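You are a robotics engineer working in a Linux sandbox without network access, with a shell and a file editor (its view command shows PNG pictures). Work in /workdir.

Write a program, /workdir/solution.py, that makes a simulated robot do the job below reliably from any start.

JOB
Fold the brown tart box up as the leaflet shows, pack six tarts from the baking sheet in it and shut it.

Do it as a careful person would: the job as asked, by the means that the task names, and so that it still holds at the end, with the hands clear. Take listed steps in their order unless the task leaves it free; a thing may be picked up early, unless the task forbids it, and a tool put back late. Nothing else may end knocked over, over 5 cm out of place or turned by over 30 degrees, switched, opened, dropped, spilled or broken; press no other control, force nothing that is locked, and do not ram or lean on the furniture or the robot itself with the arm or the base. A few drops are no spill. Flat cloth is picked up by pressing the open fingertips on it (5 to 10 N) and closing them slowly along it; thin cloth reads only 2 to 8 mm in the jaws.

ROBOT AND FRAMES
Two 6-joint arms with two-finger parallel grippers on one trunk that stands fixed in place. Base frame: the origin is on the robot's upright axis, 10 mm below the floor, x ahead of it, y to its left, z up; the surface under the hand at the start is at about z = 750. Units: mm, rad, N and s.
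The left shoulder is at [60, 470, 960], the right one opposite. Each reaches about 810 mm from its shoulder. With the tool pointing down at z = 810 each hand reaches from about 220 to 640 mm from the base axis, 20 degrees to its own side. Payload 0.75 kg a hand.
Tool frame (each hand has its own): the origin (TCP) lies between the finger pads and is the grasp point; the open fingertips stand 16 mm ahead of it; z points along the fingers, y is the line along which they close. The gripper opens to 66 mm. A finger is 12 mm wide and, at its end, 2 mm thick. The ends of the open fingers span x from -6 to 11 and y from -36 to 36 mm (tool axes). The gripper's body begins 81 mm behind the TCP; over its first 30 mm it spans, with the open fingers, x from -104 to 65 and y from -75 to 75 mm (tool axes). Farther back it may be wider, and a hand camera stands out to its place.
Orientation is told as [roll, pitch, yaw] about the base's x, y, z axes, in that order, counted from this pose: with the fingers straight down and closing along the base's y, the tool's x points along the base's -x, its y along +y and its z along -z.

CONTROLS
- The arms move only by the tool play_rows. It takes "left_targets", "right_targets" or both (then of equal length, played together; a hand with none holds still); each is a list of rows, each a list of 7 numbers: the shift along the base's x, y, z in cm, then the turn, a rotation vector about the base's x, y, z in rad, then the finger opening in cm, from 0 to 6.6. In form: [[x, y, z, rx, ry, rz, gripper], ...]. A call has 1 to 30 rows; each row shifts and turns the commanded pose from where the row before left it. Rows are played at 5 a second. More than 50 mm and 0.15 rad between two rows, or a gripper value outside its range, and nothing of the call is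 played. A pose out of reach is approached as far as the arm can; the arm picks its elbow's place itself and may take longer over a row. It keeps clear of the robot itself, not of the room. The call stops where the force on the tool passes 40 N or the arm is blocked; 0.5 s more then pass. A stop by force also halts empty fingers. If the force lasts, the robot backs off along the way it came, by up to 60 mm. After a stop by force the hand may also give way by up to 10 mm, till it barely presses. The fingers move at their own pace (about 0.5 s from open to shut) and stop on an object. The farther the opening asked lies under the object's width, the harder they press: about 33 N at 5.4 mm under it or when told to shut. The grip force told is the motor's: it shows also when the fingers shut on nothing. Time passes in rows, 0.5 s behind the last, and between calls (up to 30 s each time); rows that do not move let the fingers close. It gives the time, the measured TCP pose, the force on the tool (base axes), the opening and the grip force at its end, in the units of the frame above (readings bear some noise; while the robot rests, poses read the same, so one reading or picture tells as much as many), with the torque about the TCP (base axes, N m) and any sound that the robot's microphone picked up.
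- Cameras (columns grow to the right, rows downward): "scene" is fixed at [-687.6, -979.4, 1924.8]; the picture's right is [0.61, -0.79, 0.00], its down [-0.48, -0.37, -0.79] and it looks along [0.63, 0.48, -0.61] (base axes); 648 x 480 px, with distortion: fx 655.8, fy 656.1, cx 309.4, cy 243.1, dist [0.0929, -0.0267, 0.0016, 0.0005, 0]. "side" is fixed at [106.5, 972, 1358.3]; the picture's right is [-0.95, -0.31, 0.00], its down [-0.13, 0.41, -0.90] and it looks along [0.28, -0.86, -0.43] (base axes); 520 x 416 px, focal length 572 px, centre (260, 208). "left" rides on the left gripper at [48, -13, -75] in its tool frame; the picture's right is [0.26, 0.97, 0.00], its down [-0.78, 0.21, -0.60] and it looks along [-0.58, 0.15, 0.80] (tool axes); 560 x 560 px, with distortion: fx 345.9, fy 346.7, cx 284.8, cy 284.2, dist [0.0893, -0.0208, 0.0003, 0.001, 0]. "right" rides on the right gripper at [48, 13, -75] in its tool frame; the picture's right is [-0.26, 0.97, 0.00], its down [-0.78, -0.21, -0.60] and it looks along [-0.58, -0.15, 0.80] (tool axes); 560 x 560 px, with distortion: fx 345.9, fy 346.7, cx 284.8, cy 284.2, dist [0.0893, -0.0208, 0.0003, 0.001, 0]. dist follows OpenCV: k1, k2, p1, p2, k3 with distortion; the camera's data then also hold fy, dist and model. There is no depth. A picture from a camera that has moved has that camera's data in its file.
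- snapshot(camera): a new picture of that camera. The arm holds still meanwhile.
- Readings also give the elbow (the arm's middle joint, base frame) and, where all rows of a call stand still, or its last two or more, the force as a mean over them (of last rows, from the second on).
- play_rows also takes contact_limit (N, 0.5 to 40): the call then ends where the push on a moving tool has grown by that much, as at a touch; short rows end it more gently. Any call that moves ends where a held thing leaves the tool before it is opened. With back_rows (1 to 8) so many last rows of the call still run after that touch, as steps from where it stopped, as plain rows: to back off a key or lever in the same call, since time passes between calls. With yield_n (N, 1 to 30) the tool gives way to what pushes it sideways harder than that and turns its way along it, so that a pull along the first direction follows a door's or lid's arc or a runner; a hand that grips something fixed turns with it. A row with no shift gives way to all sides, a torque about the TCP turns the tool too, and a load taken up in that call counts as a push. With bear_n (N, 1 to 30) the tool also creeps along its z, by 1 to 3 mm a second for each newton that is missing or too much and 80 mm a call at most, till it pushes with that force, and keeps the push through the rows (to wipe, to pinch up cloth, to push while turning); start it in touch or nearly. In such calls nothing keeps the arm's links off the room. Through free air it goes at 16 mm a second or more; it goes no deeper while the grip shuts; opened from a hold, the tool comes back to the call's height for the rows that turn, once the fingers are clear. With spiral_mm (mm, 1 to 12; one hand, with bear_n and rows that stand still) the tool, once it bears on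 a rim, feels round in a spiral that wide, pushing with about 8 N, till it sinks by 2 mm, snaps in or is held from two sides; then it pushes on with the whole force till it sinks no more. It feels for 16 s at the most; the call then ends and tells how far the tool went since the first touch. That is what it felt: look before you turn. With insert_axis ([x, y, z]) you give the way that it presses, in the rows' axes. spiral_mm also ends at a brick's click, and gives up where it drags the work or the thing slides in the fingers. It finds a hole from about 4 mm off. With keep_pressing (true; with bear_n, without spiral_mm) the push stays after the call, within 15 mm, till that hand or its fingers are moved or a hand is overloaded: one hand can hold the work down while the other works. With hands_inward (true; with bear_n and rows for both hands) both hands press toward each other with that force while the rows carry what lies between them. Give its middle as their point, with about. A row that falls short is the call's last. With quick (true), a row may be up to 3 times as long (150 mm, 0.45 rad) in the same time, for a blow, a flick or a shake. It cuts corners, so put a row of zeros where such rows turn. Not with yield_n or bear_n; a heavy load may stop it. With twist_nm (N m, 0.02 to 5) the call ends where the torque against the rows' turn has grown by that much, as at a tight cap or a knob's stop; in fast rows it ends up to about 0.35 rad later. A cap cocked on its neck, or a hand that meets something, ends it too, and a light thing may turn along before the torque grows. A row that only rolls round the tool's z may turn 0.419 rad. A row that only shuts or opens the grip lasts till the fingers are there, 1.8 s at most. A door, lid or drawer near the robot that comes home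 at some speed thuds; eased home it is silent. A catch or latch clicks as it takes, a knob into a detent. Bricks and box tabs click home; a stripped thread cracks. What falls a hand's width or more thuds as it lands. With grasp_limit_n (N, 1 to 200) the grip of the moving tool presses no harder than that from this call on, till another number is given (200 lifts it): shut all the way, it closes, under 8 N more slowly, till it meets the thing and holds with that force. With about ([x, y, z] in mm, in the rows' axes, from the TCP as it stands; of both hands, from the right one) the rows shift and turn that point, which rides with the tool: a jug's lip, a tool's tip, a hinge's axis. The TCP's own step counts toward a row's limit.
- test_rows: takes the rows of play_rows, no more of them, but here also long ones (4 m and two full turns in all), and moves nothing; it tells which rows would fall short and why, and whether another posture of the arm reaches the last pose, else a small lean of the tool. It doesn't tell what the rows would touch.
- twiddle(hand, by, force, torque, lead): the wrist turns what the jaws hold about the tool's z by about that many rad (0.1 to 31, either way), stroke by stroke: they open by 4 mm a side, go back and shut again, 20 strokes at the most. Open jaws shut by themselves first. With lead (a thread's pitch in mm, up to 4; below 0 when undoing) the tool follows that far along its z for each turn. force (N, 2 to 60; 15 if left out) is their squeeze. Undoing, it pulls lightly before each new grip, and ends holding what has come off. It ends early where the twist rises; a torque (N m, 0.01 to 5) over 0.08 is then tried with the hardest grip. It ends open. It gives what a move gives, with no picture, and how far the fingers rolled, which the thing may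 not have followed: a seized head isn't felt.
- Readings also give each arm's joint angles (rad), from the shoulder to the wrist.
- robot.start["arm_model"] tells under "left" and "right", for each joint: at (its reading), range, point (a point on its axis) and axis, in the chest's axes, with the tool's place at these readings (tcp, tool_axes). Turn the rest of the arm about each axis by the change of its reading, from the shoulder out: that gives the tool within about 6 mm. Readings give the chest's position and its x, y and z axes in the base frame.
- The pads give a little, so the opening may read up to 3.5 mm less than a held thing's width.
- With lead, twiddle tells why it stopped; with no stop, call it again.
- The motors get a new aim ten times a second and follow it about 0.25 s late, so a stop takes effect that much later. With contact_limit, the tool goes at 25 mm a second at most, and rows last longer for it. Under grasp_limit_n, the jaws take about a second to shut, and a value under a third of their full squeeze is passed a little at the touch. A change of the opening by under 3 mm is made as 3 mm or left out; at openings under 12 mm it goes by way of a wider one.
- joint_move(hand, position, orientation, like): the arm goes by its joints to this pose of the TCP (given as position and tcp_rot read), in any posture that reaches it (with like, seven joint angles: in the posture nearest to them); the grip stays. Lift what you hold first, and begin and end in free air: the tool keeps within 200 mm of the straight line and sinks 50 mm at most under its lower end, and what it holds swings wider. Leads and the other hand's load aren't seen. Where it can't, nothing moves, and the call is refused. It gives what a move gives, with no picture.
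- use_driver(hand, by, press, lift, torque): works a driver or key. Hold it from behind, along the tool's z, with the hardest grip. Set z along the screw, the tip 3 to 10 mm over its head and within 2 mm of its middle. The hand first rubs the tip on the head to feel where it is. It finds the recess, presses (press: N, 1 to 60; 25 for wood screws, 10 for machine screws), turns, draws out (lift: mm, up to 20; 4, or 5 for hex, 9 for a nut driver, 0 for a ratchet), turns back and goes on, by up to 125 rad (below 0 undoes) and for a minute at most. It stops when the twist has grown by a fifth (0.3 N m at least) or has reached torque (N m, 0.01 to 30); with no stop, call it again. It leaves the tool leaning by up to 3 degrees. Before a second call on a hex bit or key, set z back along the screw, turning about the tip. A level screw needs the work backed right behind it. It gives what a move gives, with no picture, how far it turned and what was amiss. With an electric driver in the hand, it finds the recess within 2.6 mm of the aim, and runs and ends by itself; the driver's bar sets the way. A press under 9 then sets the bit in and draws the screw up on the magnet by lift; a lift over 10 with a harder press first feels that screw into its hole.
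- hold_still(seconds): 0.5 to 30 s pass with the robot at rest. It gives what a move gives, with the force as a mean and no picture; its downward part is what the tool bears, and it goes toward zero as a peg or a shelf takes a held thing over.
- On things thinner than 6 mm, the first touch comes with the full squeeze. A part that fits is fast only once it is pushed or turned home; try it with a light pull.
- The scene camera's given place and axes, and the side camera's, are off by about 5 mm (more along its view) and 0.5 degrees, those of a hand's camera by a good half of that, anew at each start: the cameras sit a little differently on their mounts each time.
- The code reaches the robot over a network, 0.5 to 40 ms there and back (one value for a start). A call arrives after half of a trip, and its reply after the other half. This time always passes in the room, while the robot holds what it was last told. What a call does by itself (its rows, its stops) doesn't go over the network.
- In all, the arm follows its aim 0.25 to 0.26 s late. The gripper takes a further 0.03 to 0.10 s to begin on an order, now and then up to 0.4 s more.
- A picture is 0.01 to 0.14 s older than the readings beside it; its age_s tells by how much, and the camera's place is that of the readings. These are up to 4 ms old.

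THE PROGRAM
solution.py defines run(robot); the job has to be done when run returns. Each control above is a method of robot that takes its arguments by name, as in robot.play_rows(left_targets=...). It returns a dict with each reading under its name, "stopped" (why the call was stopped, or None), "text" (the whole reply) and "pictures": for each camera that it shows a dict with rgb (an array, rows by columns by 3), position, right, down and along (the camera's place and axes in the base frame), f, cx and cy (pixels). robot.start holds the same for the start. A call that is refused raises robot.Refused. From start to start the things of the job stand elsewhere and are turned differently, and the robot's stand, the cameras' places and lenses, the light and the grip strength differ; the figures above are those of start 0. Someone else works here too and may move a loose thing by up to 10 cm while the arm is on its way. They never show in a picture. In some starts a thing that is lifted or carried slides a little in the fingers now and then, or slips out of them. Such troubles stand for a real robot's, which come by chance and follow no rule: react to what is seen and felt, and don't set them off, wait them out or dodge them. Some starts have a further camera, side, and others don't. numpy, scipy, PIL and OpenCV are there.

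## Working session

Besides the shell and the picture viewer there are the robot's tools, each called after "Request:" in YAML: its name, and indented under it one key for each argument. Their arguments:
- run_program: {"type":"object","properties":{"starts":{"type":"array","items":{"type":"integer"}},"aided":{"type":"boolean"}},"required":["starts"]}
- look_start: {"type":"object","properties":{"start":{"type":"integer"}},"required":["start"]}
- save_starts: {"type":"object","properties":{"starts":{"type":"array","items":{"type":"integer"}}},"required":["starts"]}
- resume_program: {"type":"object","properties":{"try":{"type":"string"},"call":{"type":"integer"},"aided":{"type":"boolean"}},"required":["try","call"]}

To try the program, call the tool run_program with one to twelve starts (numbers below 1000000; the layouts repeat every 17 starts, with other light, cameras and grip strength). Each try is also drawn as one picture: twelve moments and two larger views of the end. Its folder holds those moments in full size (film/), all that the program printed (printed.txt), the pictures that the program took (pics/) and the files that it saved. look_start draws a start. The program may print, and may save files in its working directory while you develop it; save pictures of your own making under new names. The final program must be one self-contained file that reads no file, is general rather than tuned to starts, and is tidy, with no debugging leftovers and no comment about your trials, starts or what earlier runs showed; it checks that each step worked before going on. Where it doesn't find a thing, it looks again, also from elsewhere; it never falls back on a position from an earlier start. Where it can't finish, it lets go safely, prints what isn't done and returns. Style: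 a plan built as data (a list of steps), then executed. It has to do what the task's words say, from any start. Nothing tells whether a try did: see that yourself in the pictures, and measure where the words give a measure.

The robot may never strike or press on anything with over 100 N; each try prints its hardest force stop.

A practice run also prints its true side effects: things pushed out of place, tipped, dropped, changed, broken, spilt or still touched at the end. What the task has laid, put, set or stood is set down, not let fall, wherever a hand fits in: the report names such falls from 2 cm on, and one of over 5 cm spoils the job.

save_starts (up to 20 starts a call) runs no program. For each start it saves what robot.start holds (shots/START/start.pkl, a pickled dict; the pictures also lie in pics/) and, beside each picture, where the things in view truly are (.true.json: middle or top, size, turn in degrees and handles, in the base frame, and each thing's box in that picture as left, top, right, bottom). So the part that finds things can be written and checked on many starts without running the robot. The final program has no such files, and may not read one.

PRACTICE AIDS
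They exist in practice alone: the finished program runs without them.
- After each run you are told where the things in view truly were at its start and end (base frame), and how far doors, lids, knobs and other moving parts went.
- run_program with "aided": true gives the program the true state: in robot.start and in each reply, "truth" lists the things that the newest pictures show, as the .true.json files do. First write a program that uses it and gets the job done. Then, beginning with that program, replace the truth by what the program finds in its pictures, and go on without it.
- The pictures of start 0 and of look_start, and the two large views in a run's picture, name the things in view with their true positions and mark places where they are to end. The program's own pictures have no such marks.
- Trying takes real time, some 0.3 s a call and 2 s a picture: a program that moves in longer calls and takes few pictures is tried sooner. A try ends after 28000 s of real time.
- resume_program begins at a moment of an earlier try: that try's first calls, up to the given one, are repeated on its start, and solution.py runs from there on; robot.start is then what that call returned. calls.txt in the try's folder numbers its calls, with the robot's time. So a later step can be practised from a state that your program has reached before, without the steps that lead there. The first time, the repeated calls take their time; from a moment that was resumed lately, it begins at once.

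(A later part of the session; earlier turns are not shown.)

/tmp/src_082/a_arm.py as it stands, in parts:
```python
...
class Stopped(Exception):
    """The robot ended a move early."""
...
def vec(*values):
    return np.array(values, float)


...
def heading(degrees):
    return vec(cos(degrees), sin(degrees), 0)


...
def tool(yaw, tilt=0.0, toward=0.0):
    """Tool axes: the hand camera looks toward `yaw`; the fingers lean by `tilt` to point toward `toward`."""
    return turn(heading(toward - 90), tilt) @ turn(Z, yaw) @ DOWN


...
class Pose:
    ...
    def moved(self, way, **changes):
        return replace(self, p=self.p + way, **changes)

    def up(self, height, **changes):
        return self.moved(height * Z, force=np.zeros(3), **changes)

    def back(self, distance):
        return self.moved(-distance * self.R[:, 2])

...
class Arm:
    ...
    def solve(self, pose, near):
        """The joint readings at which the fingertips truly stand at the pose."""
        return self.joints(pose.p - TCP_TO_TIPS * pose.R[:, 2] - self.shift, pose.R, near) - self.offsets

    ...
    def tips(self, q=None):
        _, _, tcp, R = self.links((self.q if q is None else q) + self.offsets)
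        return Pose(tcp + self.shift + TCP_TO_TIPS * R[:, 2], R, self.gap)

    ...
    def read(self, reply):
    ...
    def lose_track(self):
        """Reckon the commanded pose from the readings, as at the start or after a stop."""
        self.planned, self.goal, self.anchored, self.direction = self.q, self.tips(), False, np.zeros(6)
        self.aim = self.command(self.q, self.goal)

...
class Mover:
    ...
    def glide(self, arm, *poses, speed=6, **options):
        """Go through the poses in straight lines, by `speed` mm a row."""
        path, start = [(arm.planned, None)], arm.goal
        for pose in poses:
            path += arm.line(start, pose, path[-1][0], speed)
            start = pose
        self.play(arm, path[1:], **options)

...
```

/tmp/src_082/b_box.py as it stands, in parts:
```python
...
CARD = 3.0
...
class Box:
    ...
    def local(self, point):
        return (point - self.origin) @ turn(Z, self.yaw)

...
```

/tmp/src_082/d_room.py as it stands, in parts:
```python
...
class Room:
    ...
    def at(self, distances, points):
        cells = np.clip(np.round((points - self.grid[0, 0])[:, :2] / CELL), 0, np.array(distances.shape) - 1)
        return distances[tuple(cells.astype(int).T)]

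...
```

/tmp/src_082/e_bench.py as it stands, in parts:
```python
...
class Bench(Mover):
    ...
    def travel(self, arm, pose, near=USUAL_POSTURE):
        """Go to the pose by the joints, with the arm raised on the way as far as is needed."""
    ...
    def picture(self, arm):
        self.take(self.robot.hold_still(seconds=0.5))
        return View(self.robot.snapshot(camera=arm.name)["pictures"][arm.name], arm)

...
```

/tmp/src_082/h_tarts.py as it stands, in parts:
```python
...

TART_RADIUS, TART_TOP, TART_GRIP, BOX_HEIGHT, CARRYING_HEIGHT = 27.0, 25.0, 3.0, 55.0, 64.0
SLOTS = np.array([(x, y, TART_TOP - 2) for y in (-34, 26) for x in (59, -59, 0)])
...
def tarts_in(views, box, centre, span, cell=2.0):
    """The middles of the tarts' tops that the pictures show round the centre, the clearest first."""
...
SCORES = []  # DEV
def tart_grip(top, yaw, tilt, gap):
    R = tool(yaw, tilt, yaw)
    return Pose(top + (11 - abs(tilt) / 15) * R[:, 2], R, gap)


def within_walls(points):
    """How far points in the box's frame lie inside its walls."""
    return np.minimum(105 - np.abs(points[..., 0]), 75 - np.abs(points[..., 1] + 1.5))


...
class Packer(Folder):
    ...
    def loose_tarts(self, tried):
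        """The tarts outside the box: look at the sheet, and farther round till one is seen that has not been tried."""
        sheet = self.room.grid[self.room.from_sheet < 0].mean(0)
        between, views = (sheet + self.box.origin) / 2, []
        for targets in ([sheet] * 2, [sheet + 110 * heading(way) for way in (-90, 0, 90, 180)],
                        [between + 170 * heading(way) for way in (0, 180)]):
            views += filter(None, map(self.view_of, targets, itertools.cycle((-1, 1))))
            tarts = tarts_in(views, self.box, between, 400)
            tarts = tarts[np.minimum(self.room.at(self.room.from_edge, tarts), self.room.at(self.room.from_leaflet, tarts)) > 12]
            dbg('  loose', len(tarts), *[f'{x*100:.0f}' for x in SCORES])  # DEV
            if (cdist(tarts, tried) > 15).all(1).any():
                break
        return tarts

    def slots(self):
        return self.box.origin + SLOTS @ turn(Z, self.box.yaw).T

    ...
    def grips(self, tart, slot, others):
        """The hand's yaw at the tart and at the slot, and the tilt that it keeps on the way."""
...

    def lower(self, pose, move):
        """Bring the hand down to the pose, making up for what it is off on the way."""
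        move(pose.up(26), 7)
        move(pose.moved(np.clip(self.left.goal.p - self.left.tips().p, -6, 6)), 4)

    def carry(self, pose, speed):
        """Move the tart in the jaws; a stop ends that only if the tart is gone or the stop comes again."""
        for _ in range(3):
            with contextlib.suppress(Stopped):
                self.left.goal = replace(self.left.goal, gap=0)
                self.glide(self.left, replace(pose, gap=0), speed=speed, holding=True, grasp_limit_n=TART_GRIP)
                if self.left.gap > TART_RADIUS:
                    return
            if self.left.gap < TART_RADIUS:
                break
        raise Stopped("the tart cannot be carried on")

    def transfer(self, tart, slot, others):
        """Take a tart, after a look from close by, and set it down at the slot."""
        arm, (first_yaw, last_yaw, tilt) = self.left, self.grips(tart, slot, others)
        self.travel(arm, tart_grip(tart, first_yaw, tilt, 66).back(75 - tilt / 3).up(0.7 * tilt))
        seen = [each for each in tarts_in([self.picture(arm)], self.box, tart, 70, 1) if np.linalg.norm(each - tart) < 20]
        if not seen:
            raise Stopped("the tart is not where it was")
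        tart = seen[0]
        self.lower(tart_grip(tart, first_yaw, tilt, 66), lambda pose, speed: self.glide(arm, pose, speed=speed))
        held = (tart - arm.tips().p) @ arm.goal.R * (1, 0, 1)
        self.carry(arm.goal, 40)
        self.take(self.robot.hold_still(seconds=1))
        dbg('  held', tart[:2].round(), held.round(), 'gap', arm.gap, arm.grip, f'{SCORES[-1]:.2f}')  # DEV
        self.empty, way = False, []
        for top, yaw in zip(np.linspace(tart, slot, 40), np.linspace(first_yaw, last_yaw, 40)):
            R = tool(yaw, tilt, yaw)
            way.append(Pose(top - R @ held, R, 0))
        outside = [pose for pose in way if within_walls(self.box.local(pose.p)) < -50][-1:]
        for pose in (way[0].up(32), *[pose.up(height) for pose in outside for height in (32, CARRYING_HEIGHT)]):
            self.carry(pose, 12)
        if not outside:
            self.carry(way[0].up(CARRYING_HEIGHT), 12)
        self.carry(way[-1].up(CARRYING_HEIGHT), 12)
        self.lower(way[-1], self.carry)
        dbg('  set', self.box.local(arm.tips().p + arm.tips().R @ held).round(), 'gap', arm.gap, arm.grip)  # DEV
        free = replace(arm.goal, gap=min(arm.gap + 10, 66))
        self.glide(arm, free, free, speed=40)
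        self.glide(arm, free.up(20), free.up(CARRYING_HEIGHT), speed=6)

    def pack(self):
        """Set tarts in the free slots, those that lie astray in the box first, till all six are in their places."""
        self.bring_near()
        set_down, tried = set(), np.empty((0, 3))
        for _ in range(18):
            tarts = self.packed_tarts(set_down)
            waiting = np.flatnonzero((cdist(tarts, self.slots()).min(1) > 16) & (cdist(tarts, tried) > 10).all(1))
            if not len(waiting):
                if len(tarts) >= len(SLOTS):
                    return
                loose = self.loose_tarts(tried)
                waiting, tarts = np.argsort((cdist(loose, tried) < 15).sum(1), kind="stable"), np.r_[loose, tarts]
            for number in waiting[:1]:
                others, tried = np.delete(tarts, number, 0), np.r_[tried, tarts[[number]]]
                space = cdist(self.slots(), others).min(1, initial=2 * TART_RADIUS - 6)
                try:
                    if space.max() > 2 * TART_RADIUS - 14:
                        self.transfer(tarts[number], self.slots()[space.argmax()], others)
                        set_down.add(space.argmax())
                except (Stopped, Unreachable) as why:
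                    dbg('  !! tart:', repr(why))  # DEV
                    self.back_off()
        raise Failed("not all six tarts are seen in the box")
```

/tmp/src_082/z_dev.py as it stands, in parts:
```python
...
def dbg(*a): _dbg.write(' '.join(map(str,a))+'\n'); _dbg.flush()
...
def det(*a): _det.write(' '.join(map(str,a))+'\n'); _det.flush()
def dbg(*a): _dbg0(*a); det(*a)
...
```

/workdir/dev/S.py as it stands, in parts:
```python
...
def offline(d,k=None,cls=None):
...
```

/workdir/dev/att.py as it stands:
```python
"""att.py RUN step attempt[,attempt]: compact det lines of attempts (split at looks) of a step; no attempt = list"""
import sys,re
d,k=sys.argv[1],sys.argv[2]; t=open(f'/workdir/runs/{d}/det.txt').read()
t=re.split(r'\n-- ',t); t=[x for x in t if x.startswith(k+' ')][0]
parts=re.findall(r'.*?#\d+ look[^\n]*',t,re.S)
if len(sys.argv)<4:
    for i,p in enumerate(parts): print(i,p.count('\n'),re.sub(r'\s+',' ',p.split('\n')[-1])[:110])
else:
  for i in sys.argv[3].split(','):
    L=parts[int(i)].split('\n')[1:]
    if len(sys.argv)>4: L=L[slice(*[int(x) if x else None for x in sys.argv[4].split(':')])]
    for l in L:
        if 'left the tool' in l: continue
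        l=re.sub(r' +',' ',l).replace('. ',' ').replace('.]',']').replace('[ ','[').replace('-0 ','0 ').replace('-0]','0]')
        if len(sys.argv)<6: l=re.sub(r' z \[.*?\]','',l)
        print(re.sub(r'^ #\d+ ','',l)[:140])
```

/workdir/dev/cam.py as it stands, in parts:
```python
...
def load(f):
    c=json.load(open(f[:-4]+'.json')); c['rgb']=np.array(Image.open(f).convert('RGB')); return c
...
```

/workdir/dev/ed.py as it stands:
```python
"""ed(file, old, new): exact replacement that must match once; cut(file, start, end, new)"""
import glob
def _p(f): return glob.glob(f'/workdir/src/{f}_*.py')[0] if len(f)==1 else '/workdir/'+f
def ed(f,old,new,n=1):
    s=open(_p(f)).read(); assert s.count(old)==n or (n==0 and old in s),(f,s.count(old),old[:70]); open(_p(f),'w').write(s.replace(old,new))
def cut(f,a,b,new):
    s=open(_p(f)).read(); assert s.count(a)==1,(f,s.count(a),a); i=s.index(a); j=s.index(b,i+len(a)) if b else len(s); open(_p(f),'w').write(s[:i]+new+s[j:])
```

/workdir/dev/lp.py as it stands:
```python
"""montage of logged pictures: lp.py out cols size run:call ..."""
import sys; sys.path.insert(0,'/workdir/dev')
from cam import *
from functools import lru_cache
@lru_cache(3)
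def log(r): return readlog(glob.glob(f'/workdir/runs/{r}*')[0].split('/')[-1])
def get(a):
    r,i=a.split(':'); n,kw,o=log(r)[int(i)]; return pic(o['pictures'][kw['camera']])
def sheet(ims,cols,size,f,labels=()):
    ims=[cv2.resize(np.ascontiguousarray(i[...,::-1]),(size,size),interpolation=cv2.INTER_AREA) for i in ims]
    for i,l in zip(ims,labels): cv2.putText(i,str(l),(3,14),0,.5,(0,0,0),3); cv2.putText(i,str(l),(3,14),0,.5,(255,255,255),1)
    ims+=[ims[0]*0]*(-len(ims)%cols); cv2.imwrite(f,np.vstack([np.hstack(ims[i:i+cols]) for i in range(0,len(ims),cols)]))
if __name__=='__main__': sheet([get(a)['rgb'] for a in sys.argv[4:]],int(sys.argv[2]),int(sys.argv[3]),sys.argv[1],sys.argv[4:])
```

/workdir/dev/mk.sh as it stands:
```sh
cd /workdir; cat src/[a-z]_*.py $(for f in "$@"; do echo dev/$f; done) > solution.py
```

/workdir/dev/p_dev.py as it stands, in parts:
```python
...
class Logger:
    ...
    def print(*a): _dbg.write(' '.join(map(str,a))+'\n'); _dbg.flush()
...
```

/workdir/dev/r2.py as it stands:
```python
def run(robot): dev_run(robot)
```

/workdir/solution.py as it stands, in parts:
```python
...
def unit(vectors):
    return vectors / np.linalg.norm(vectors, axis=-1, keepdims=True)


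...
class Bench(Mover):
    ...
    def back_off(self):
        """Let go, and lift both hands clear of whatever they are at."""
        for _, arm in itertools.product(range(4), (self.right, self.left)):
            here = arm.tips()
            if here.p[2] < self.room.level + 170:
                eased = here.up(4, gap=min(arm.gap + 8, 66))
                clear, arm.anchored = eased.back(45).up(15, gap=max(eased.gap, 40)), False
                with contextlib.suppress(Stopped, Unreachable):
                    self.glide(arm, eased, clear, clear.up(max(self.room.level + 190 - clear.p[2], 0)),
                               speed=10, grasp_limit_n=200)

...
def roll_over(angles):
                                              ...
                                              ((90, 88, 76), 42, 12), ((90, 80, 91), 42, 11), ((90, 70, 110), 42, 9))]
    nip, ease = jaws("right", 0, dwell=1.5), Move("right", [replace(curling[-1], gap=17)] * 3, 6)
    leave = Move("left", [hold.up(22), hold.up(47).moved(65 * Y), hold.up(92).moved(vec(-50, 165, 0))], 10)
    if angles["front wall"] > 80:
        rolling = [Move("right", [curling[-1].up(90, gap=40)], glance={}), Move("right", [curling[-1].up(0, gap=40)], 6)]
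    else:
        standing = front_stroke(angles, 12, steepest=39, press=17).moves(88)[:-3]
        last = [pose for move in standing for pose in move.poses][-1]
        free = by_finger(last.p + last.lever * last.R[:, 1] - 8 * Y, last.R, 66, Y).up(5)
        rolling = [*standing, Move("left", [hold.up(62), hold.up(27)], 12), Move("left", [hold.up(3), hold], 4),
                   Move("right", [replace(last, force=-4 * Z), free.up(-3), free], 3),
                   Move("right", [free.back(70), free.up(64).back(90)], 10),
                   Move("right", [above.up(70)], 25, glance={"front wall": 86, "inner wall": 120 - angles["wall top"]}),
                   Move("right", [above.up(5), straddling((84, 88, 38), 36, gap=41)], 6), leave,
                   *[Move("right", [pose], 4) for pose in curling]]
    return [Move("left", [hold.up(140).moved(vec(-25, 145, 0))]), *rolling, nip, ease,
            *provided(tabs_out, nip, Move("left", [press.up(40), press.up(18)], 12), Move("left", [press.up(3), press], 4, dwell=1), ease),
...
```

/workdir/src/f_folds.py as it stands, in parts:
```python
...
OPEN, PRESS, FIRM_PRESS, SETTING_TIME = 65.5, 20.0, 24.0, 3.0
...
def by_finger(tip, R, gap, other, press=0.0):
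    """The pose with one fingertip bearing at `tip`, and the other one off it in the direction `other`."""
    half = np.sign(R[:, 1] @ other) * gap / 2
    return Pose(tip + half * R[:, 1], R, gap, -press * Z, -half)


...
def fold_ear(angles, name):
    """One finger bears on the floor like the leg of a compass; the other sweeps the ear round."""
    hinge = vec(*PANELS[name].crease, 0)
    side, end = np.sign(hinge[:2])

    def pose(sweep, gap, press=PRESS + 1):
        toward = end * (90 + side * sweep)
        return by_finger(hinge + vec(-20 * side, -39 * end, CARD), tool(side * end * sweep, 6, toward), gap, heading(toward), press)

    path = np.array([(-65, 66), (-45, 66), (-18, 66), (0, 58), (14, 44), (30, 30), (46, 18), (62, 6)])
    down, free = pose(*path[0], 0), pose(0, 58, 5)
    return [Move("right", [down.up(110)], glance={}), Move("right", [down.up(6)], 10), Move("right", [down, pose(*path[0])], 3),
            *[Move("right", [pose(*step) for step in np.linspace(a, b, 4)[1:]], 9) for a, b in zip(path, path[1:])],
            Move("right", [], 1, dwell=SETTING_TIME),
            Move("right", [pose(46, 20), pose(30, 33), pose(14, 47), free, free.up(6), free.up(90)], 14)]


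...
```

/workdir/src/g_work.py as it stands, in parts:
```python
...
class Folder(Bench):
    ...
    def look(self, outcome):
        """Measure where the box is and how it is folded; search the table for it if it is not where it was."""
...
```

```bash
cd /workdir && for s in 28 59; do python3 dev/att.py 088_start$s 4 0 | cut -c1-150; done; python3 dev/att.py 088_start42 14 1 | cut -c1-130 | head -14;  python3 dev/att.py 088_start54 14 1 | cut -c1-130 | head -14
```

```text
r0 [-114 54 116] e [2 1 0] F [7 8 -1] g 66/66 0 
 glance [-0.6 -0.2] -0.1 117/119 off [-2 -1] -0
r1 [-116 53 12] e [0 0 0] F [1 1 2] g 66/66 0 
r2 [-116 52 6] e [0 -1 0] F [3 1 23] g 66/66 0 
r3 [-108 63 6] e [2 0 0] F [-5 -9 22] g 66/66 0 
r4 [-95 70 6] e [2 0 0] F [-6 -9 23] g 66/66 0 NFE=10 NS=100
r5 [-86 71 6] e [0 3 0] F [5 5 19] g 62/58 7 NFE=14 NS=98 FFE=80 box=(381,-220,-14)
r6 [-81 62 5] e [0 2 0] F [5 6 17] g 43/44 0 NFE=62 NS=91 box=(369,-238,-23)
r7 [-78 53 4] e [1 1 -1] F [5 9 17] g 30/30 1 NFE=106 NS=85 box=(368,-239,-23)
r8 [-80 45 3] e [0 0 -1] F [5 5 21] g 17/18 0 NFE=136 NS=78
r9 [-82 41 3] e [2 0 0] F [6 6 18] g 8/6 9 NFE=141 NS=74 NBE=-16 box=(367,-239,-24)
r11 [-86 72 98] e [1 4 2] F [-1 0 -7] g 58/58 0 NFE=82 box=(364,-242,-23)
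#501 look [373 -235] -3 32/447 off [5 10] 20 NS=88(74) NFE=41(82)
r0 [-113 52 116] e [3 -1 0] F [7 4 -2] g 66/66 0 
 glance [-0.8 1.1] -0.2 136/147 off [-5 2] 0
r1 [-113 51 11] e [3 -2 -1] F [0 1 3] g 66/66 0 
r2 [-113 51 6] e [3 -2 0] F [5 2 23] g 66/66 0 
r3 [-105 59 6] e [4 -3 0] F [1 -2 22] g 66/66 0 
r4 [-94 65 6] e [3 -6 0] F [-3 -6 25] g 66/66 0 NS=103 NFE=7
r5 [-85 66 6] e [1 -2 0] F [0 -3 22] g 62/58 10 NFE=8 box=(427,-251,-8)
r6 [-79 59 5] e [2 -2 0] F [7 3 17] g 47/44 9 NS=100 NFE=10 FFE=79 box=(403,-284,-29)
r7 [-78 50 5] e [1 -2 0] F [6 3 21] g 34/30 18 NS=98 NFE=14 box=(363,-306,-51)
r8 [-77 41 4] e [3 -5 0] F [9 2 20] g 24/18 22 NS=94 NBE=26 NFE=26 box=(323,-314,-72)
r9 [-79 36 4] e [5 -4 1] F [13 4 23] g 20/6 30 NS=89 NBE=51 NFE=61 box=(294,-310,-86)
r11 [-87 66 94] e [-1 -2 -2] F [0 0 -4] g 58/58 0 c4=-2 NS=84 NBE=39 NFE=33 box=(304,-313,-85)
#495 look [460 -226] 12 9/491 off [-76 161] 98 FS=76(88) NFE=29(33) NBE=-15(38)
r0 [-125 -225 74] e [-2 -1 -5] F [1 0 3] g 52/52 0 
 glance [0.4 -0.1] -0.2 150/210 off [-5 -1] -0
r1 [-125 -225 18] e [-2 -1 -3] F [0 0 3] g 52/52 0 
r2 [-127 -225 7] e [-4 -1 -4] F [0 -1 3] g 52/52 0 O [4.1 1.3 0 ]
r3 [-124 -225 2] e [-5 -2 -1] F [-9 -4 35] g 53/52 4 O [4.1 1.3 -1 ]
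#985 TEXT stopped in row 3 (right hand): the force on the tool passed its limit at 42 N (the readings are from after the stop); th
 !! back off: Stopped('stopped in row 3 (right hand): the force on the tool passed its limit at 42 N (the readings are from after 
#993 look [490 -149] 0 512/571 off [-6 -1] 0 c2=90(82) c3=90(97) NW=3(0)
r0 [-122 -223 78] e [1 1 0] F [4 6 -4] g 52/52 0 
 glance [-0.4 0.3] -0.1 183/224 off [0 -4] -0
r1 [-121 -224 20] e [1 0 -1] F [1 0 5] g 52/52 0 
r2 [-122 -223 10] e [1 1 -1] F [1 0 4] g 52/52 0 O [-0.9 -0.8 0 ]
r3 [-122 -224 5] e [1 1 2] F [-1 -3 23] g 53/52 0 O [-0.9 -0.8 1.6]
r4 [-122 -224 4] e [1 0 2] F [-8 -8 26] g 53/52 2 
r5 [-122 -224 4] e [1 0 2] F [-9 -8 30] g 53/52 1 
r6 [-122 -224 3] e [1 0 1] F [-10 -8 30] g 53/52 2 
r7 [-122 -224 3] e [1 0 1] F [-7 -6 27] g 53/52 1 
r8 [-122 -224 3] e [1 0 0] F [-7 -8 24] g 53/52 2 
r9 [-122 -224 3] e [1 0 0] F [-6 -5 20] g 53/52 1 
r10 [-121 -224 3] e [2 0 0] F [-7 -5 21] g 52/52 0 
r17 [-120 -224 2] e [3 0 -1] F [-6 -5 28] g 48/35 16 
r18 [-120 -224 4] e [1 1 -1] F [-8 -5 26] g 48/35 15 NW=4
```

```bash
cd /workdir && cat > dev/ears.py <<'EOF'
import re,glob,sys
for d in sorted(sum([glob.glob(f'/workdir/runs/{r}_start*') for r in sys.argv[1].split(',')],[])):
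    t=open(d+'/det.txt').read(); o=[]; yaw=None
    for x in re.split(r'\n-- ',t):
        name=re.match(r'\d+ fold the (far|near) (front|back) ear',x)
        for p in re.findall(r'.*?#\d+ look[^\n]*',x,re.S):
            Y=[int(a) for a in re.findall(r'box=\(\d+,-?\d+,(-?\d+)',p)]
            L=re.search(r'look \[.*?\] (-?\d+) .*?off \[.*?\] (-?\d+)',p.split('\n')[-1]); new=int(L[1])-int(L[2])
            if name and ' r9 ' in p and (r:=re.search(r' r4 .*? e \[ *(\S+) +(\S+).*? F \[ *(\S+) +(\S+) +(\S+) *\]',p)):
                ab=(name[1][0]+name[2][0]+'E').upper(); A=[int(a) for a in re.findall(ab+r'=(-?\d+)(?: |\n)',p)]
                o.append(f"{ab} e{float(r[1]):.0f},{float(r[2]):.0f} z{float(r[5]):.0f} >{max(A,default=0)} spin{new-yaw}")
            yaw=new
    print(d[-11:],' | '.join(o))
EOF
python3 dev/ears.py 082,088
```

```text
082_start19 FFE e4,4 z16 >133 spin5 | NFE e2,-3 z33 >144 spin-21 | FBE e2,-1 z20 >143 spin3 | NBE e1,1 z19 >148 spin0
082_start23 FFE e4,2 z16 >135 spin7 | FBE e0,-2 z20 >144 spin0 | NBE e0,-2 z23 >142 spin0
082_start24 FFE e4,2 z16 >137 spin5 | NFE e2,-2 z26 >133 spin-33 | FBE e2,-0 z21 >146 spin0 | NBE e-1,0 z20 >146 spin0
082_start27 FFE e0,3 z17 >133 spin4 | NFE e4,-2 z27 >149 spin-1 | FBE e-0,1 z18 >137 spin3 | NBE e-0,-0 z20 >143 spin0
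082_start28 FFE e1,2 z15 >138 spin2 | NFE e-0,-1 z20 >150 spin-14 | FBE e-3,0 z22 >144 spin0 | NBE e-2,-1 z22 >143 spin1
082_start29 FFE e-2,3 z14 >136 spin7 | NFE e0,-2 z24 >151 spin-13 | FBE e-2,-0 z19 >143 spin0 | NBE e-4,-3 z24 >145 spin0
082_start30 FFE e1,0 z18 >138 spin2 | NFE e-0,-4 z27 >152 spin-3 | FBE e-1,-1 z21 >145 spin-1 | NBE e-3,-3 z27 >144 spin1
082_start32 FFE e3,2 z16 >131 spin4 | NFE e3,-2 z26 >132 spin-33 | FBE e1,-1 z20 >146 spin-1 | NBE e0,0 z20 >145 spin0
082_start33 FFE e0,0 z18 >139 spin12 | NFE e1,-5 z26 >133 spin-32 | FBE e0,-2 z22 >139 spin0 | NBE e-1,-0 z25 >145 spin0
082_start34 FFE e0,4 z18 >132 spin0 | NFE e-0,-2 z27 >152 spin-12 | FBE e0,-2 z22 >144 spin0 | NBE e0,-1 z29 >143 spin1
082_start35 FFE e2,0 z12 >140 spin0 | NFE e-1,-3 z21 >148 spin-17 | FBE e-0,-1 z18 >145 spin0 | NBE e-1,-2 z20 >142 spin1
082_start43 FFE e1,4 z16 >134 spin4 | NFE e1,1 z28 >149 spin-14 | FBE e-2,-1 z22 >139 spin0 | NBE e-1,1 z28 >144 spin0
088_start28 FFE e1,1 z17 >140 spin1 | NFE e2,-0 z23 >141 spin-25 | FBE e0,-1 z22 >144 spin0 | NBE e1,-1 z23 >135 spin1
088_start29 FFE e-0,2 z16 >135 spin4 | NFE e1,-3 z27 >152 spin-13 | FBE e0,-1 z21 >143 spin0 | NBE e-0,-0 z24 >144 spin0
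088_start30 FFE e-1,3 z18 >137 spin5 | NFE e0,-2 z30 >150 spin-11 | FBE e-1,-1 z21 >143 spin0 | NBE e-2,0 z27 >145 spin1
088_start42 FFE e0,4 z17 >136 spin4 | NFE e-0,-2 z27 >152 spin-5 | FBE e-1,0 z21 >145 spin0 | NBE e-2,-0 z26 >144 spin1
088_start48 FFE e1,1 z14 >136 spin4 | NFE e1,-4 z24 >135 spin-27 | FBE e0,-3 z18 >144 spin0 | NBE e-1,-2 z18 >142 spin0
088_start54 FFE e-0,4 z16 >131 spin6 | NFE e-1,-1 z29 >150 spin-1 | FBE e-2,-1 z20 >143 spin0 | NBE e-4,0 z25 >148 spin0
088_start55 FFE e2,0 z16 >137 spin5 | NFE e1,-2 z25 >145 spin-21 | FBE e0,-1 z22 >141 spin0 | NBE e-1,-1 z17 >144 spin1
088_start56 FFE e1,3 z16 >132 spin5 | NFE e0,-0 z26 >143 spin-24 | FBE e0,-1 z18 >142 spin0 | NBE e-1,0 z16 >148 spin0
088_start57 FFE e-0,1 z16 >134 spin4 | NFE e-1,-5 z23 >153 spin-9 | FBE e2,-2 z19 >139 spin0 | NBE e-1,-0 z24 >144 spin1
088_start58 FFE e2,1 z15 >138 spin4 | NFE e-1,-4 z26 >148 spin-18 | FBE e-0,-2 z19 >140 spin0 | NBE e-2,-2 z24 >142 spin1
088_start59 FFE e0,2 z18 >140 spin1 | NFE e3,-6 z25 >61 spin-96 | NFE e2,-4 z22 >148 spin0 | FBE e2,-1 z20 >141 spin0 | NBE e1,-3 z20 >133 spin0
088_start66 FFE e1,0 z16 >137 spin2 | NFE e1,-4 z28 >152 spin-17 | FBE e2,-3 z20 >145 spin-1 | NBE e0,-3 z19 >142 spin1
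```

```bash
cd /workdir/dev && python3 - <<'EOF'
from ed import *
ed('f','''    side, end = np.sign(hinge[:2])

    def pose(sweep, gap, press=PRESS + 1):
        toward = end * (90 + side * sweep)
        return by_finger(hinge + vec(-20 * side, -39 * end, CARD), tool(side * end * sweep, 6, toward), gap, heading(toward), press)
''','''    side, end = np.sign(hinge[:2])
    pivot = hinge + vec(-20 * side, -(35.5 if side < 0 < end else 39) * end, CARD)

    def pose(sweep, gap, press=PRESS + 1):
        toward = end * (90 + side * sweep)
        return by_finger(pivot, tool(side * end * sweep, 6, toward), gap, heading(toward), press)
''')
ed('h','''and farther round till one is seen that has not been tried."""''','''and farther round till one is seen that has not been tried twice."""''')
ed('h','''            tarts = tarts[np.minimum(self.room.at(self.room.from_edge, tarts), self.room.at(self.room.from_leaflet, tarts)) > 12]
''','''            tarts = tarts[np.min([self.room.at(self.room.from_edge, tarts), self.room.at(self.room.from_leaflet, tarts),
                                  -within_walls(self.box.local(tarts))], 0) > 12]
''')
ed('h','''            if (cdist(tarts, tried) > 15).all(1).any():
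''','''            if ((cdist(tarts, tried) < 15).sum(1) < 2).any():
''')
cut('h','    def lower(self, pose, move):','    def carry(self','''    def corrected(self, pose):
        """The pose to ask for, to make up for what the left hand is off its last one."""
        return pose.moved(np.clip(self.left.goal.p - self.left.tips().p, -6, 6))

    def sight(self, tart, reach):
        """Where the left hand's camera shows the tart now."""
        for seen in tarts_in([self.picture(self.left)], self.box, tart, 70, 1):
            dbg('  sight', (seen - tart)[:2].round(), f'{SCORES[0]:.2f}')  # DEV
            if np.linalg.norm(seen - tart) < reach:
                return seen
        raise Stopped("the tart is not where it was")

    def reach_round(self, tart, yaw, tilt, wary):
        """Bring the open fingers down round the tart, if it is still there when they are just above it."""
        self.travel(self.left, tart_grip(tart, yaw, tilt, 66).back(75 - tilt / 3).up(0.7 * tilt))
        tart = self.sight(tart, 20)
        self.glide(self.left, tart_grip(tart, yaw, tilt, 66).up(HOVERING), speed=7)
        if wary:
            self.sight(tart, 7)
        self.glide(self.left, self.corrected(tart_grip(tart, yaw, tilt, 66)), speed=4)
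        return tart

''')
cut('h','    def transfer(self, tart, slot, others):','        held = (tart','''    def transfer(self, tart, slot, others, wary):
        """Take a tart and set it down at the slot."""
        arm, (first_yaw, last_yaw, tilt) = self.left, self.grips(tart, slot, others)
        tart = self.reach_round(tart, first_yaw, tilt, wary)
''')
ed('h','''        self.lower(way[-1], self.carry)
''','''        self.carry(way[-1].up(HOVERING), 7)
        self.carry(self.corrected(way[-1]), 4)
''')
ed('h','BOX_HEIGHT, CARRYING_HEIGHT = 27.0, 25.0, 3.0, 55.0, 64.0','BOX_HEIGHT, HOVERING, CARRYING_HEIGHT = 27.0, 25.0, 3.0, 55.0, 26.0, 64.0')
ed('h','''np.argsort((cdist(loose, tried) < 15).sum(1), kind="stable")''','''np.argsort((cdist(loose, tried) < 15).sum(1) // 2, kind="stable")''')
cut('h','''                others, tried = np.delete''','''                except (Stopped, Unreachable) as why:''','''                tart, others, tried = tarts[number], np.delete(tarts, number, 0), np.r_[tried, tarts[[number]]]
                space = cdist(self.slots(), others).min(1, initial=2 * TART_RADIUS - 6)
                try:
                    if space.max() > 2 * TART_RADIUS - 14:
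                        self.transfer(tart, self.slots()[space.argmax()], others, wary=(cdist([tart], tried) < 7).sum() < 2)
                        set_down = set_down - set(np.flatnonzero(cdist([tart], self.slots()) < 35)) | {space.argmax()}
''')
EOF
sed -n '/def corrected/,$p' ../src/h_tarts.py
```

```text
    def corrected(self, pose):
        """The pose to ask for, to make up for what the left hand is off its last one."""
        return pose.moved(np.clip(self.left.goal.p - self.left.tips().p, -6, 6))

    def sight(self, tart, reach):
        """Where the left hand's camera shows the tart now."""
        for seen in tarts_in([self.picture(self.left)], self.box, tart, 70, 1):
            dbg('  sight', (seen - tart)[:2].round(), f'{SCORES[0]:.2f}')  # DEV
            if np.linalg.norm(seen - tart) < reach:
                return seen
        raise Stopped("the tart is not where it was")

    def reach_round(self, tart, yaw, tilt, wary):
        """Bring the open fingers down round the tart, if it is still there when they are just above it."""
        self.travel(self.left, tart_grip(tart, yaw, tilt, 66).back(75 - tilt / 3).up(0.7 * tilt))
        tart = self.sight(tart, 20)
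        self.glide(self.left, tart_grip(tart, yaw, tilt, 66).up(HOVERING), speed=7)
        if wary:
            self.sight(tart, 7)
        self.glide(self.left, self.corrected(tart_grip(tart, yaw, tilt, 66)), speed=4)
        return tart

    def carry(self, pose, speed):
        """Move the tart in the jaws; a stop ends that only if the tart is gone or the stop comes again."""
        for _ in range(3):
            with contextlib.suppress(Stopped):
                self.left.goal = replace(self.left.goal, gap=0)
                self.glide(self.left, replace(pose, gap=0), speed=speed, holding=True, grasp_limit_n=TART_GRIP)
                if self.left.gap > TART_RADIUS:
                    return
            if self.left.gap < TART_RADIUS:
                break
        raise Stopped("the tart cannot be carried on")

    def transfer(self, tart, slot, others, wary):
        """Take a tart and set it down at the slot."""
        arm, (first_yaw, last_yaw, tilt) = self.left, self.grips(tart, slot, others)
        tart = self.reach_round(tart, first_yaw, tilt, wary)
        held = (tart - arm.tips().p) @ arm.goal.R * (1, 0, 1)
        self.carry(arm.goal, 40)
        self.take(self.robot.hold_still(seconds=1))
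        dbg('  held', tart[:2].round(), held.round(), 'gap', arm.gap, arm.grip, f'{SCORES[-1]:.2f}')  # DEV
        self.empty, way = False, []
        for top, yaw in zip(np.linspace(tart, slot, 40), np.linspace(first_yaw, last_yaw, 40)):
            R = tool(yaw, tilt, yaw)
            way.append(Pose(top - R @ held, R, 0))
        outside = [pose for pose in way if within_walls(self.box.local(pose.p)) < -50][-1:]
        for pose in (way[0].up(32), *[pose.up(height) for pose in outside for height in (32, CARRYING_HEIGHT)]):
            self.carry(pose, 12)
        if not outside:
            self.carry(way[0].up(CARRYING_HEIGHT), 12)
        self.carry(way[-1].up(CARRYING_HEIGHT), 12)
        self.carry(way[-1].up(HOVERING), 7)
        self.carry(self.corrected(way[-1]), 4)
        dbg('  set', self.box.local(arm.tips().p + arm.tips().R @ held).round(), 'gap', arm.gap, arm.grip)  # DEV
        free = replace(arm.goal, gap=min(arm.gap + 10, 66))
        self.glide(arm, free, free, speed=40)
        self.glide(arm, free.up(20), free.up(CARRYING_HEIGHT), speed=6)

    def pack(self):
        """Set tarts in the free slots, those that lie astray in the box first, till all six are in their places."""
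        self.bring_near()
        set_down, tried = set(), np.empty((0, 3))
        for _ in range(18):
            tarts = self.packed_tarts(set_down)
            waiting = np.flatnonzero((cdist(tarts, self.slots()).min(1) > 16) & (cdist(tarts, tried) > 10).all(1))
            if not len(waiting):
                if len(tarts) >= len(SLOTS):
                    return
                loose = self.loose_tarts(tried)
                waiting, tarts = np.argsort((cdist(loose, tried) < 15).sum(1) // 2, kind="stable"), np.r_[loose, tarts]
            for number in waiting[:1]:
                tart, others, tried = tarts[number], np.delete(tarts, number, 0), np.r_[tried, tarts[[number]]]
                space = cdist(self.slots(), others).min(1, initial=2 * TART_RADIUS - 6)
                try:
                    if space.max() > 2 * TART_RADIUS - 14:
                        self.transfer(tart, self.slots()[space.argmax()], others, wary=(cdist([tart], tried) < 7).sum() < 2)
                        set_down = set_down - set(np.flatnonzero(cdist([tart], self.slots()) < 35)) | {space.argmax()}
                except (Stopped, Unreachable) as why:
                    dbg('  !! tart:', repr(why))  # DEV
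                    self.back_off()
        raise Failed("not all six tarts are seen in the box")
```

```bash
cd /workdir && sed -n '/^-- 11/,/^-- 12/p' runs/088_start59/det.txt | cut -c1-150 | head -24; grep -l "has moved" runs/0[6-8]*/dbg.txt | wc -l
```

```text
-- 11 roll the inner wall over the ears #886 t=1416
  place -1000 -> 23 [ 440. -240.] -10 True
   #887 r0 [111.   1.  84.] e [5. 1. 1.] z [83.7 84.8] F [-3. -1.  2.] g 45/45 0 
  glance [0.2 0.4] 0.0 56/61 off [-5. -0.] -0
   #890 r1 [109.   0.  24.] e [3. 0. 1.] z [23.7 24.7] F [1. 1. 2.] g 45/45 0 
   #891 r2 [107.  -1.  21.] e [ 1. -1. -2.] z [21.3 21.3] F [-5. -0.  3.] g 2/0 18 FFE=84
   #892 r3 [72. 46. 25.] e [ 4. -1.  1.] z [24.5 24.5] F [14.  5. -5.] g 2/0 18 box=(447,-241,-9,1)
   #894 r4 [71. 46. 24.] e [ 2. -2.  1.] z [23.6 24.6] F [ 1.  0. -4.] g 45/45 0 FFE=83 box=(447,-241,-9)
   #895 r5 [70. 46. 85.] e [ 2. -2.  2.] z [84.8 85.5] F [ 0.  0. -6.] g 45/45 0 
#901 look [ 443. -241.] -10 565/590 off [-4. -1.] -1 c1=29(30) c2=12(2) c3=70(80)
   #903 l0 [-96. 198. 195.] e [0. 1. 0.] z [195.2 195.2] F [-4.  4.  2.] g 0/0 24 
   #904 r1 [ 16. 107.  75.] e [ 4.  1. -1.] z [73.2 76.4] F [-8. -9.  0.] g 66/66 0 
  glance [0.7 0.8] 0.0 144/147 off [-3. -0.] -1
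   #907 r2 [ 15. 106.  15.] e [ 3. -1.  1.] z [12.9 16.3] F [-1. -1.  3.] g 66/66 0 
   #908 r3 [16. 99.  3.] e [4. 0. 2.] z [-0.5  2.4] F [-2. -3. 12.] g 66/66 0  O [0.  0.  1.6]
   #909 r4 [16. 99.  2.] e [ 4.  1. -0.] z [-0.5  2.3] F [ 2.  8. 11.] g 64/62 2 
   #910 r5 [13. 83. 17.] e [ 1. -4. -3.] z [ 3.  28.4] F [ 5.  8. 17.] g 44/45 0 c1=85 FS=85 c2=1 NFE=89 FFE=89 box=(446,-245,-8)
   #911 l6 [-72.  54.  78.] e [-1.  2. -4.] z [78. 78.] F [-3.  4.  5.] g 0/0 23 
   #912 l7 [-76.  48.  55.] e [-5. -4.  0.] z [55.1 55.1] F [-6.  5. 17.] g 0/0 24 FS=86 c2=5 c3=115
   #913 r8 [13. 84. 30.] e [ 1. -1. -1.] z [ 8.3 48.7] F [ 5.  5. -6.] g 66/66 0 c3=116
   #914 r9 [  9.  32. 162.] e [-3.  2. -4.] z [140.1 180.2] F [-1.  2. -8.] g 66/66 0 c1=84 c2=4 c3=115 box=(440,-262,-30,40)
   #915 r10 [ 59.  79. 115.] e [-3.  4. -1.] z [113.  113.2] F [-15. -11.  -1.] g 59/58 0 c1=85 NS=84 FS=84 c3=110 box=(482,-235,-11,37)
  glance [0.  0.2] -0.0 0/122 off [-36. -13.] 0
  !! back off: Stopped('the box has moved')
12
```

```bash
cd /workdir && cat > dev/getpic.py <<'EOF'
import pickle,sys,numpy as np,cv2
f=open(f'/workdir/runs/{sys.argv[1]}/log.pkl','rb'); a,b=int(sys.argv[2]),int(sys.argv[3]); n=0; ims=[]
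while n<=b:
    name,kw,e=pickle.load(f)
    if n>=a:
        for c,p in e['pictures'].items(): ims.append(cv2.imdecode(p['rgb'],1)[...,::-1]); print(n,c)
        if len(sys.argv)>4: print(n,name,[(t['centre'],t['yaw'],t['tilt']) for t in e.get('truth',[]) if t['name']=='brown tart box'],e.get('left_position'),e.get('left_ft_force'),e.get('right_position'),e.get('right_ft_force'))
    n+=1
cv2.imwrite('/tmp/p.png',np.hstack(ims[:3]))
EOF
python3 dev/getpic.py 088_start59 912 921 v; sed -n '/^-- 11/,/^-- 12/p' runs/088_start59/det.txt | cut -c1-150 | sed -n 25,28p
```

```text
912 play_rows [([446.0, -245.0, 742.0], 172.0, 0)] [376.2, -166.5, 803.0] [-4.6, 6.2, 17.4] [474.5, -173.9, 769.6] [6.7, 8.9, 14.0]
913 play_rows [([446.0, -245.0, 742.0], 172.0, 0)] [376.1, -166.6, 802.9] [-3.9, 5.7, 17.3] [475.6, -172.6, 782.2] [6.1, 4.3, -6.3]
914 play_rows [([440.0, -262.0, 814.0], 150.0, 40)] [370.5, -163.7, 788.1] [-0.7, 0.1, 7.9] [463.9, -221.1, 915.2] [-0.2, 2.1, -7.6]
915 play_rows [([482.0, -235.0, 819.0], 169.0, 37)] [384.4, -159.1, 794.0] [1.0, -0.1, 12.2] [522.7, -170.3, 869.0] [-17.0, -8.3, -0.7]
916 hold_still [([482.0, -234.0, 819.0], 170.0, 37)] [384.4, -159.1, 794.0] [1.3, -0.6, 11.1] [523.0, -169.4, 869.1] [-18.6, -8.1, -1.2]
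917 right
917 snapshot [([482.0, -234.0, 819.0], 170.0, 37)] None None None None
918 play_rows [([481.0, -233.0, 742.0], 163.0, 0)] [377.8, -124.5, 935.7] [0.7, -1.9, -4.8] [526.1, -172.5, 870.0] [-13.7, -7.2, -0.7]
919 joint_move [([481.0, -233.0, 742.0], 163.0, 0)] [376.5, -121.3, 932.8] [-4.1, 5.2, -0.9] [526.1, -172.5, 870.0] [-13.0, -7.1, -1.0]
920 play_rows [([481.0, -233.0, 742.0], 163.0, 0)] [305.0, 404.0, 1013.0] [6.0, -3.1, 1.2] [526.2, -172.7, 870.0] [-13.1, -7.3, -0.6]
921 joint_move [([481.0, -233.0, 742.0], 163.0, 0)] [304.3, 404.2, 1012.8] [4.8, -2.6, 0.1] [523.7, -174.1, 876.0] [-14.8, -8.6, -1.3]
#927 look [ 477. -233.] -17 518/550 off [-4. -2.] -0 c1=48(48) c2=12(1) c3=70(80)
  place -1002 -> 24 [ 440. -240.] -10 True
   #928 r0 [102.   2.  82.] e [-4.  2. -1.] z [82.1 82.6] F [-4. -3.  2.] g 45/45 0 
  glance [-0.4  1.3] 0.2 61/61 off [-4. -0.] -0
```

View /tmp/p.png

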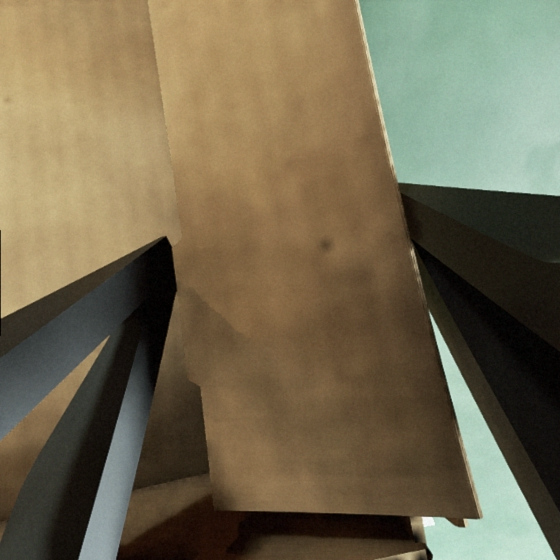

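```bash
cd /workdir/dev && python3 - <<'EOF'
from S import *
m=offline('088_start59',11)
f=open('/workdir/runs/088_start59/log.pkl','rb')
for n in range(917): name,kw,e=pickle.load(f)
a=m.right; a.read(e); a.lose_track(); here=a.tips(); print(a.q,here.p,m.room.level)
eased=here.up(4); clear=eased.back(45).up(15); top=clear.up(max(m.room.level+190-clear.p[2],0))
for p in (eased,clear,top):
    try: print(p.p,a.solve(p,a.q))
    except Unreachable: print(p.p,'unreach')
EOF
```

```text
[0.53 0.93 0.72 0.13 1.61 0.76] [ 515.52 -172.38  857.24] 742.432412529795
[ 515.52 -172.38  861.24] [0.53 0.93 0.71 0.13 1.62 0.76]
[ 523.74 -173.62  920.46] unreach
[ 523.74 -173.62  932.43] unreach
```

```bash
cd /workdir/dev && python3 - <<'EOF'
from ed import *
ed('e','''lift both hands clear of whatever they are at."""
        for _, arm in''','''lift both hands clear of whatever they are at; where that fails, more toward the shoulder."""
        for homeward, arm in''')
ed('e','itertools.product(range(4), (self.right, self.left))','itertools.product((0, 10, 25, 50), (self.right, self.left))')
ed('e','''                clear, arm.anchored = eased.back(45).up(15, gap=max(eased.gap, 40)), False
''','''                clear = eased.back(45).up(15, gap=max(eased.gap, 40)).moved(homeward * unit(arm.shoulder - here.p))
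                arm.anchored = False
''')
ed('f','last.R[:, 1] - 8 * Y','last.R[:, 1] - 11.5 * Y')
EOF
cd /workdir && sh dev/mk.sh r2.py && python3 -c "import ast;ast.parse(open('solution.py').read())"
```

```text
(no output)
```

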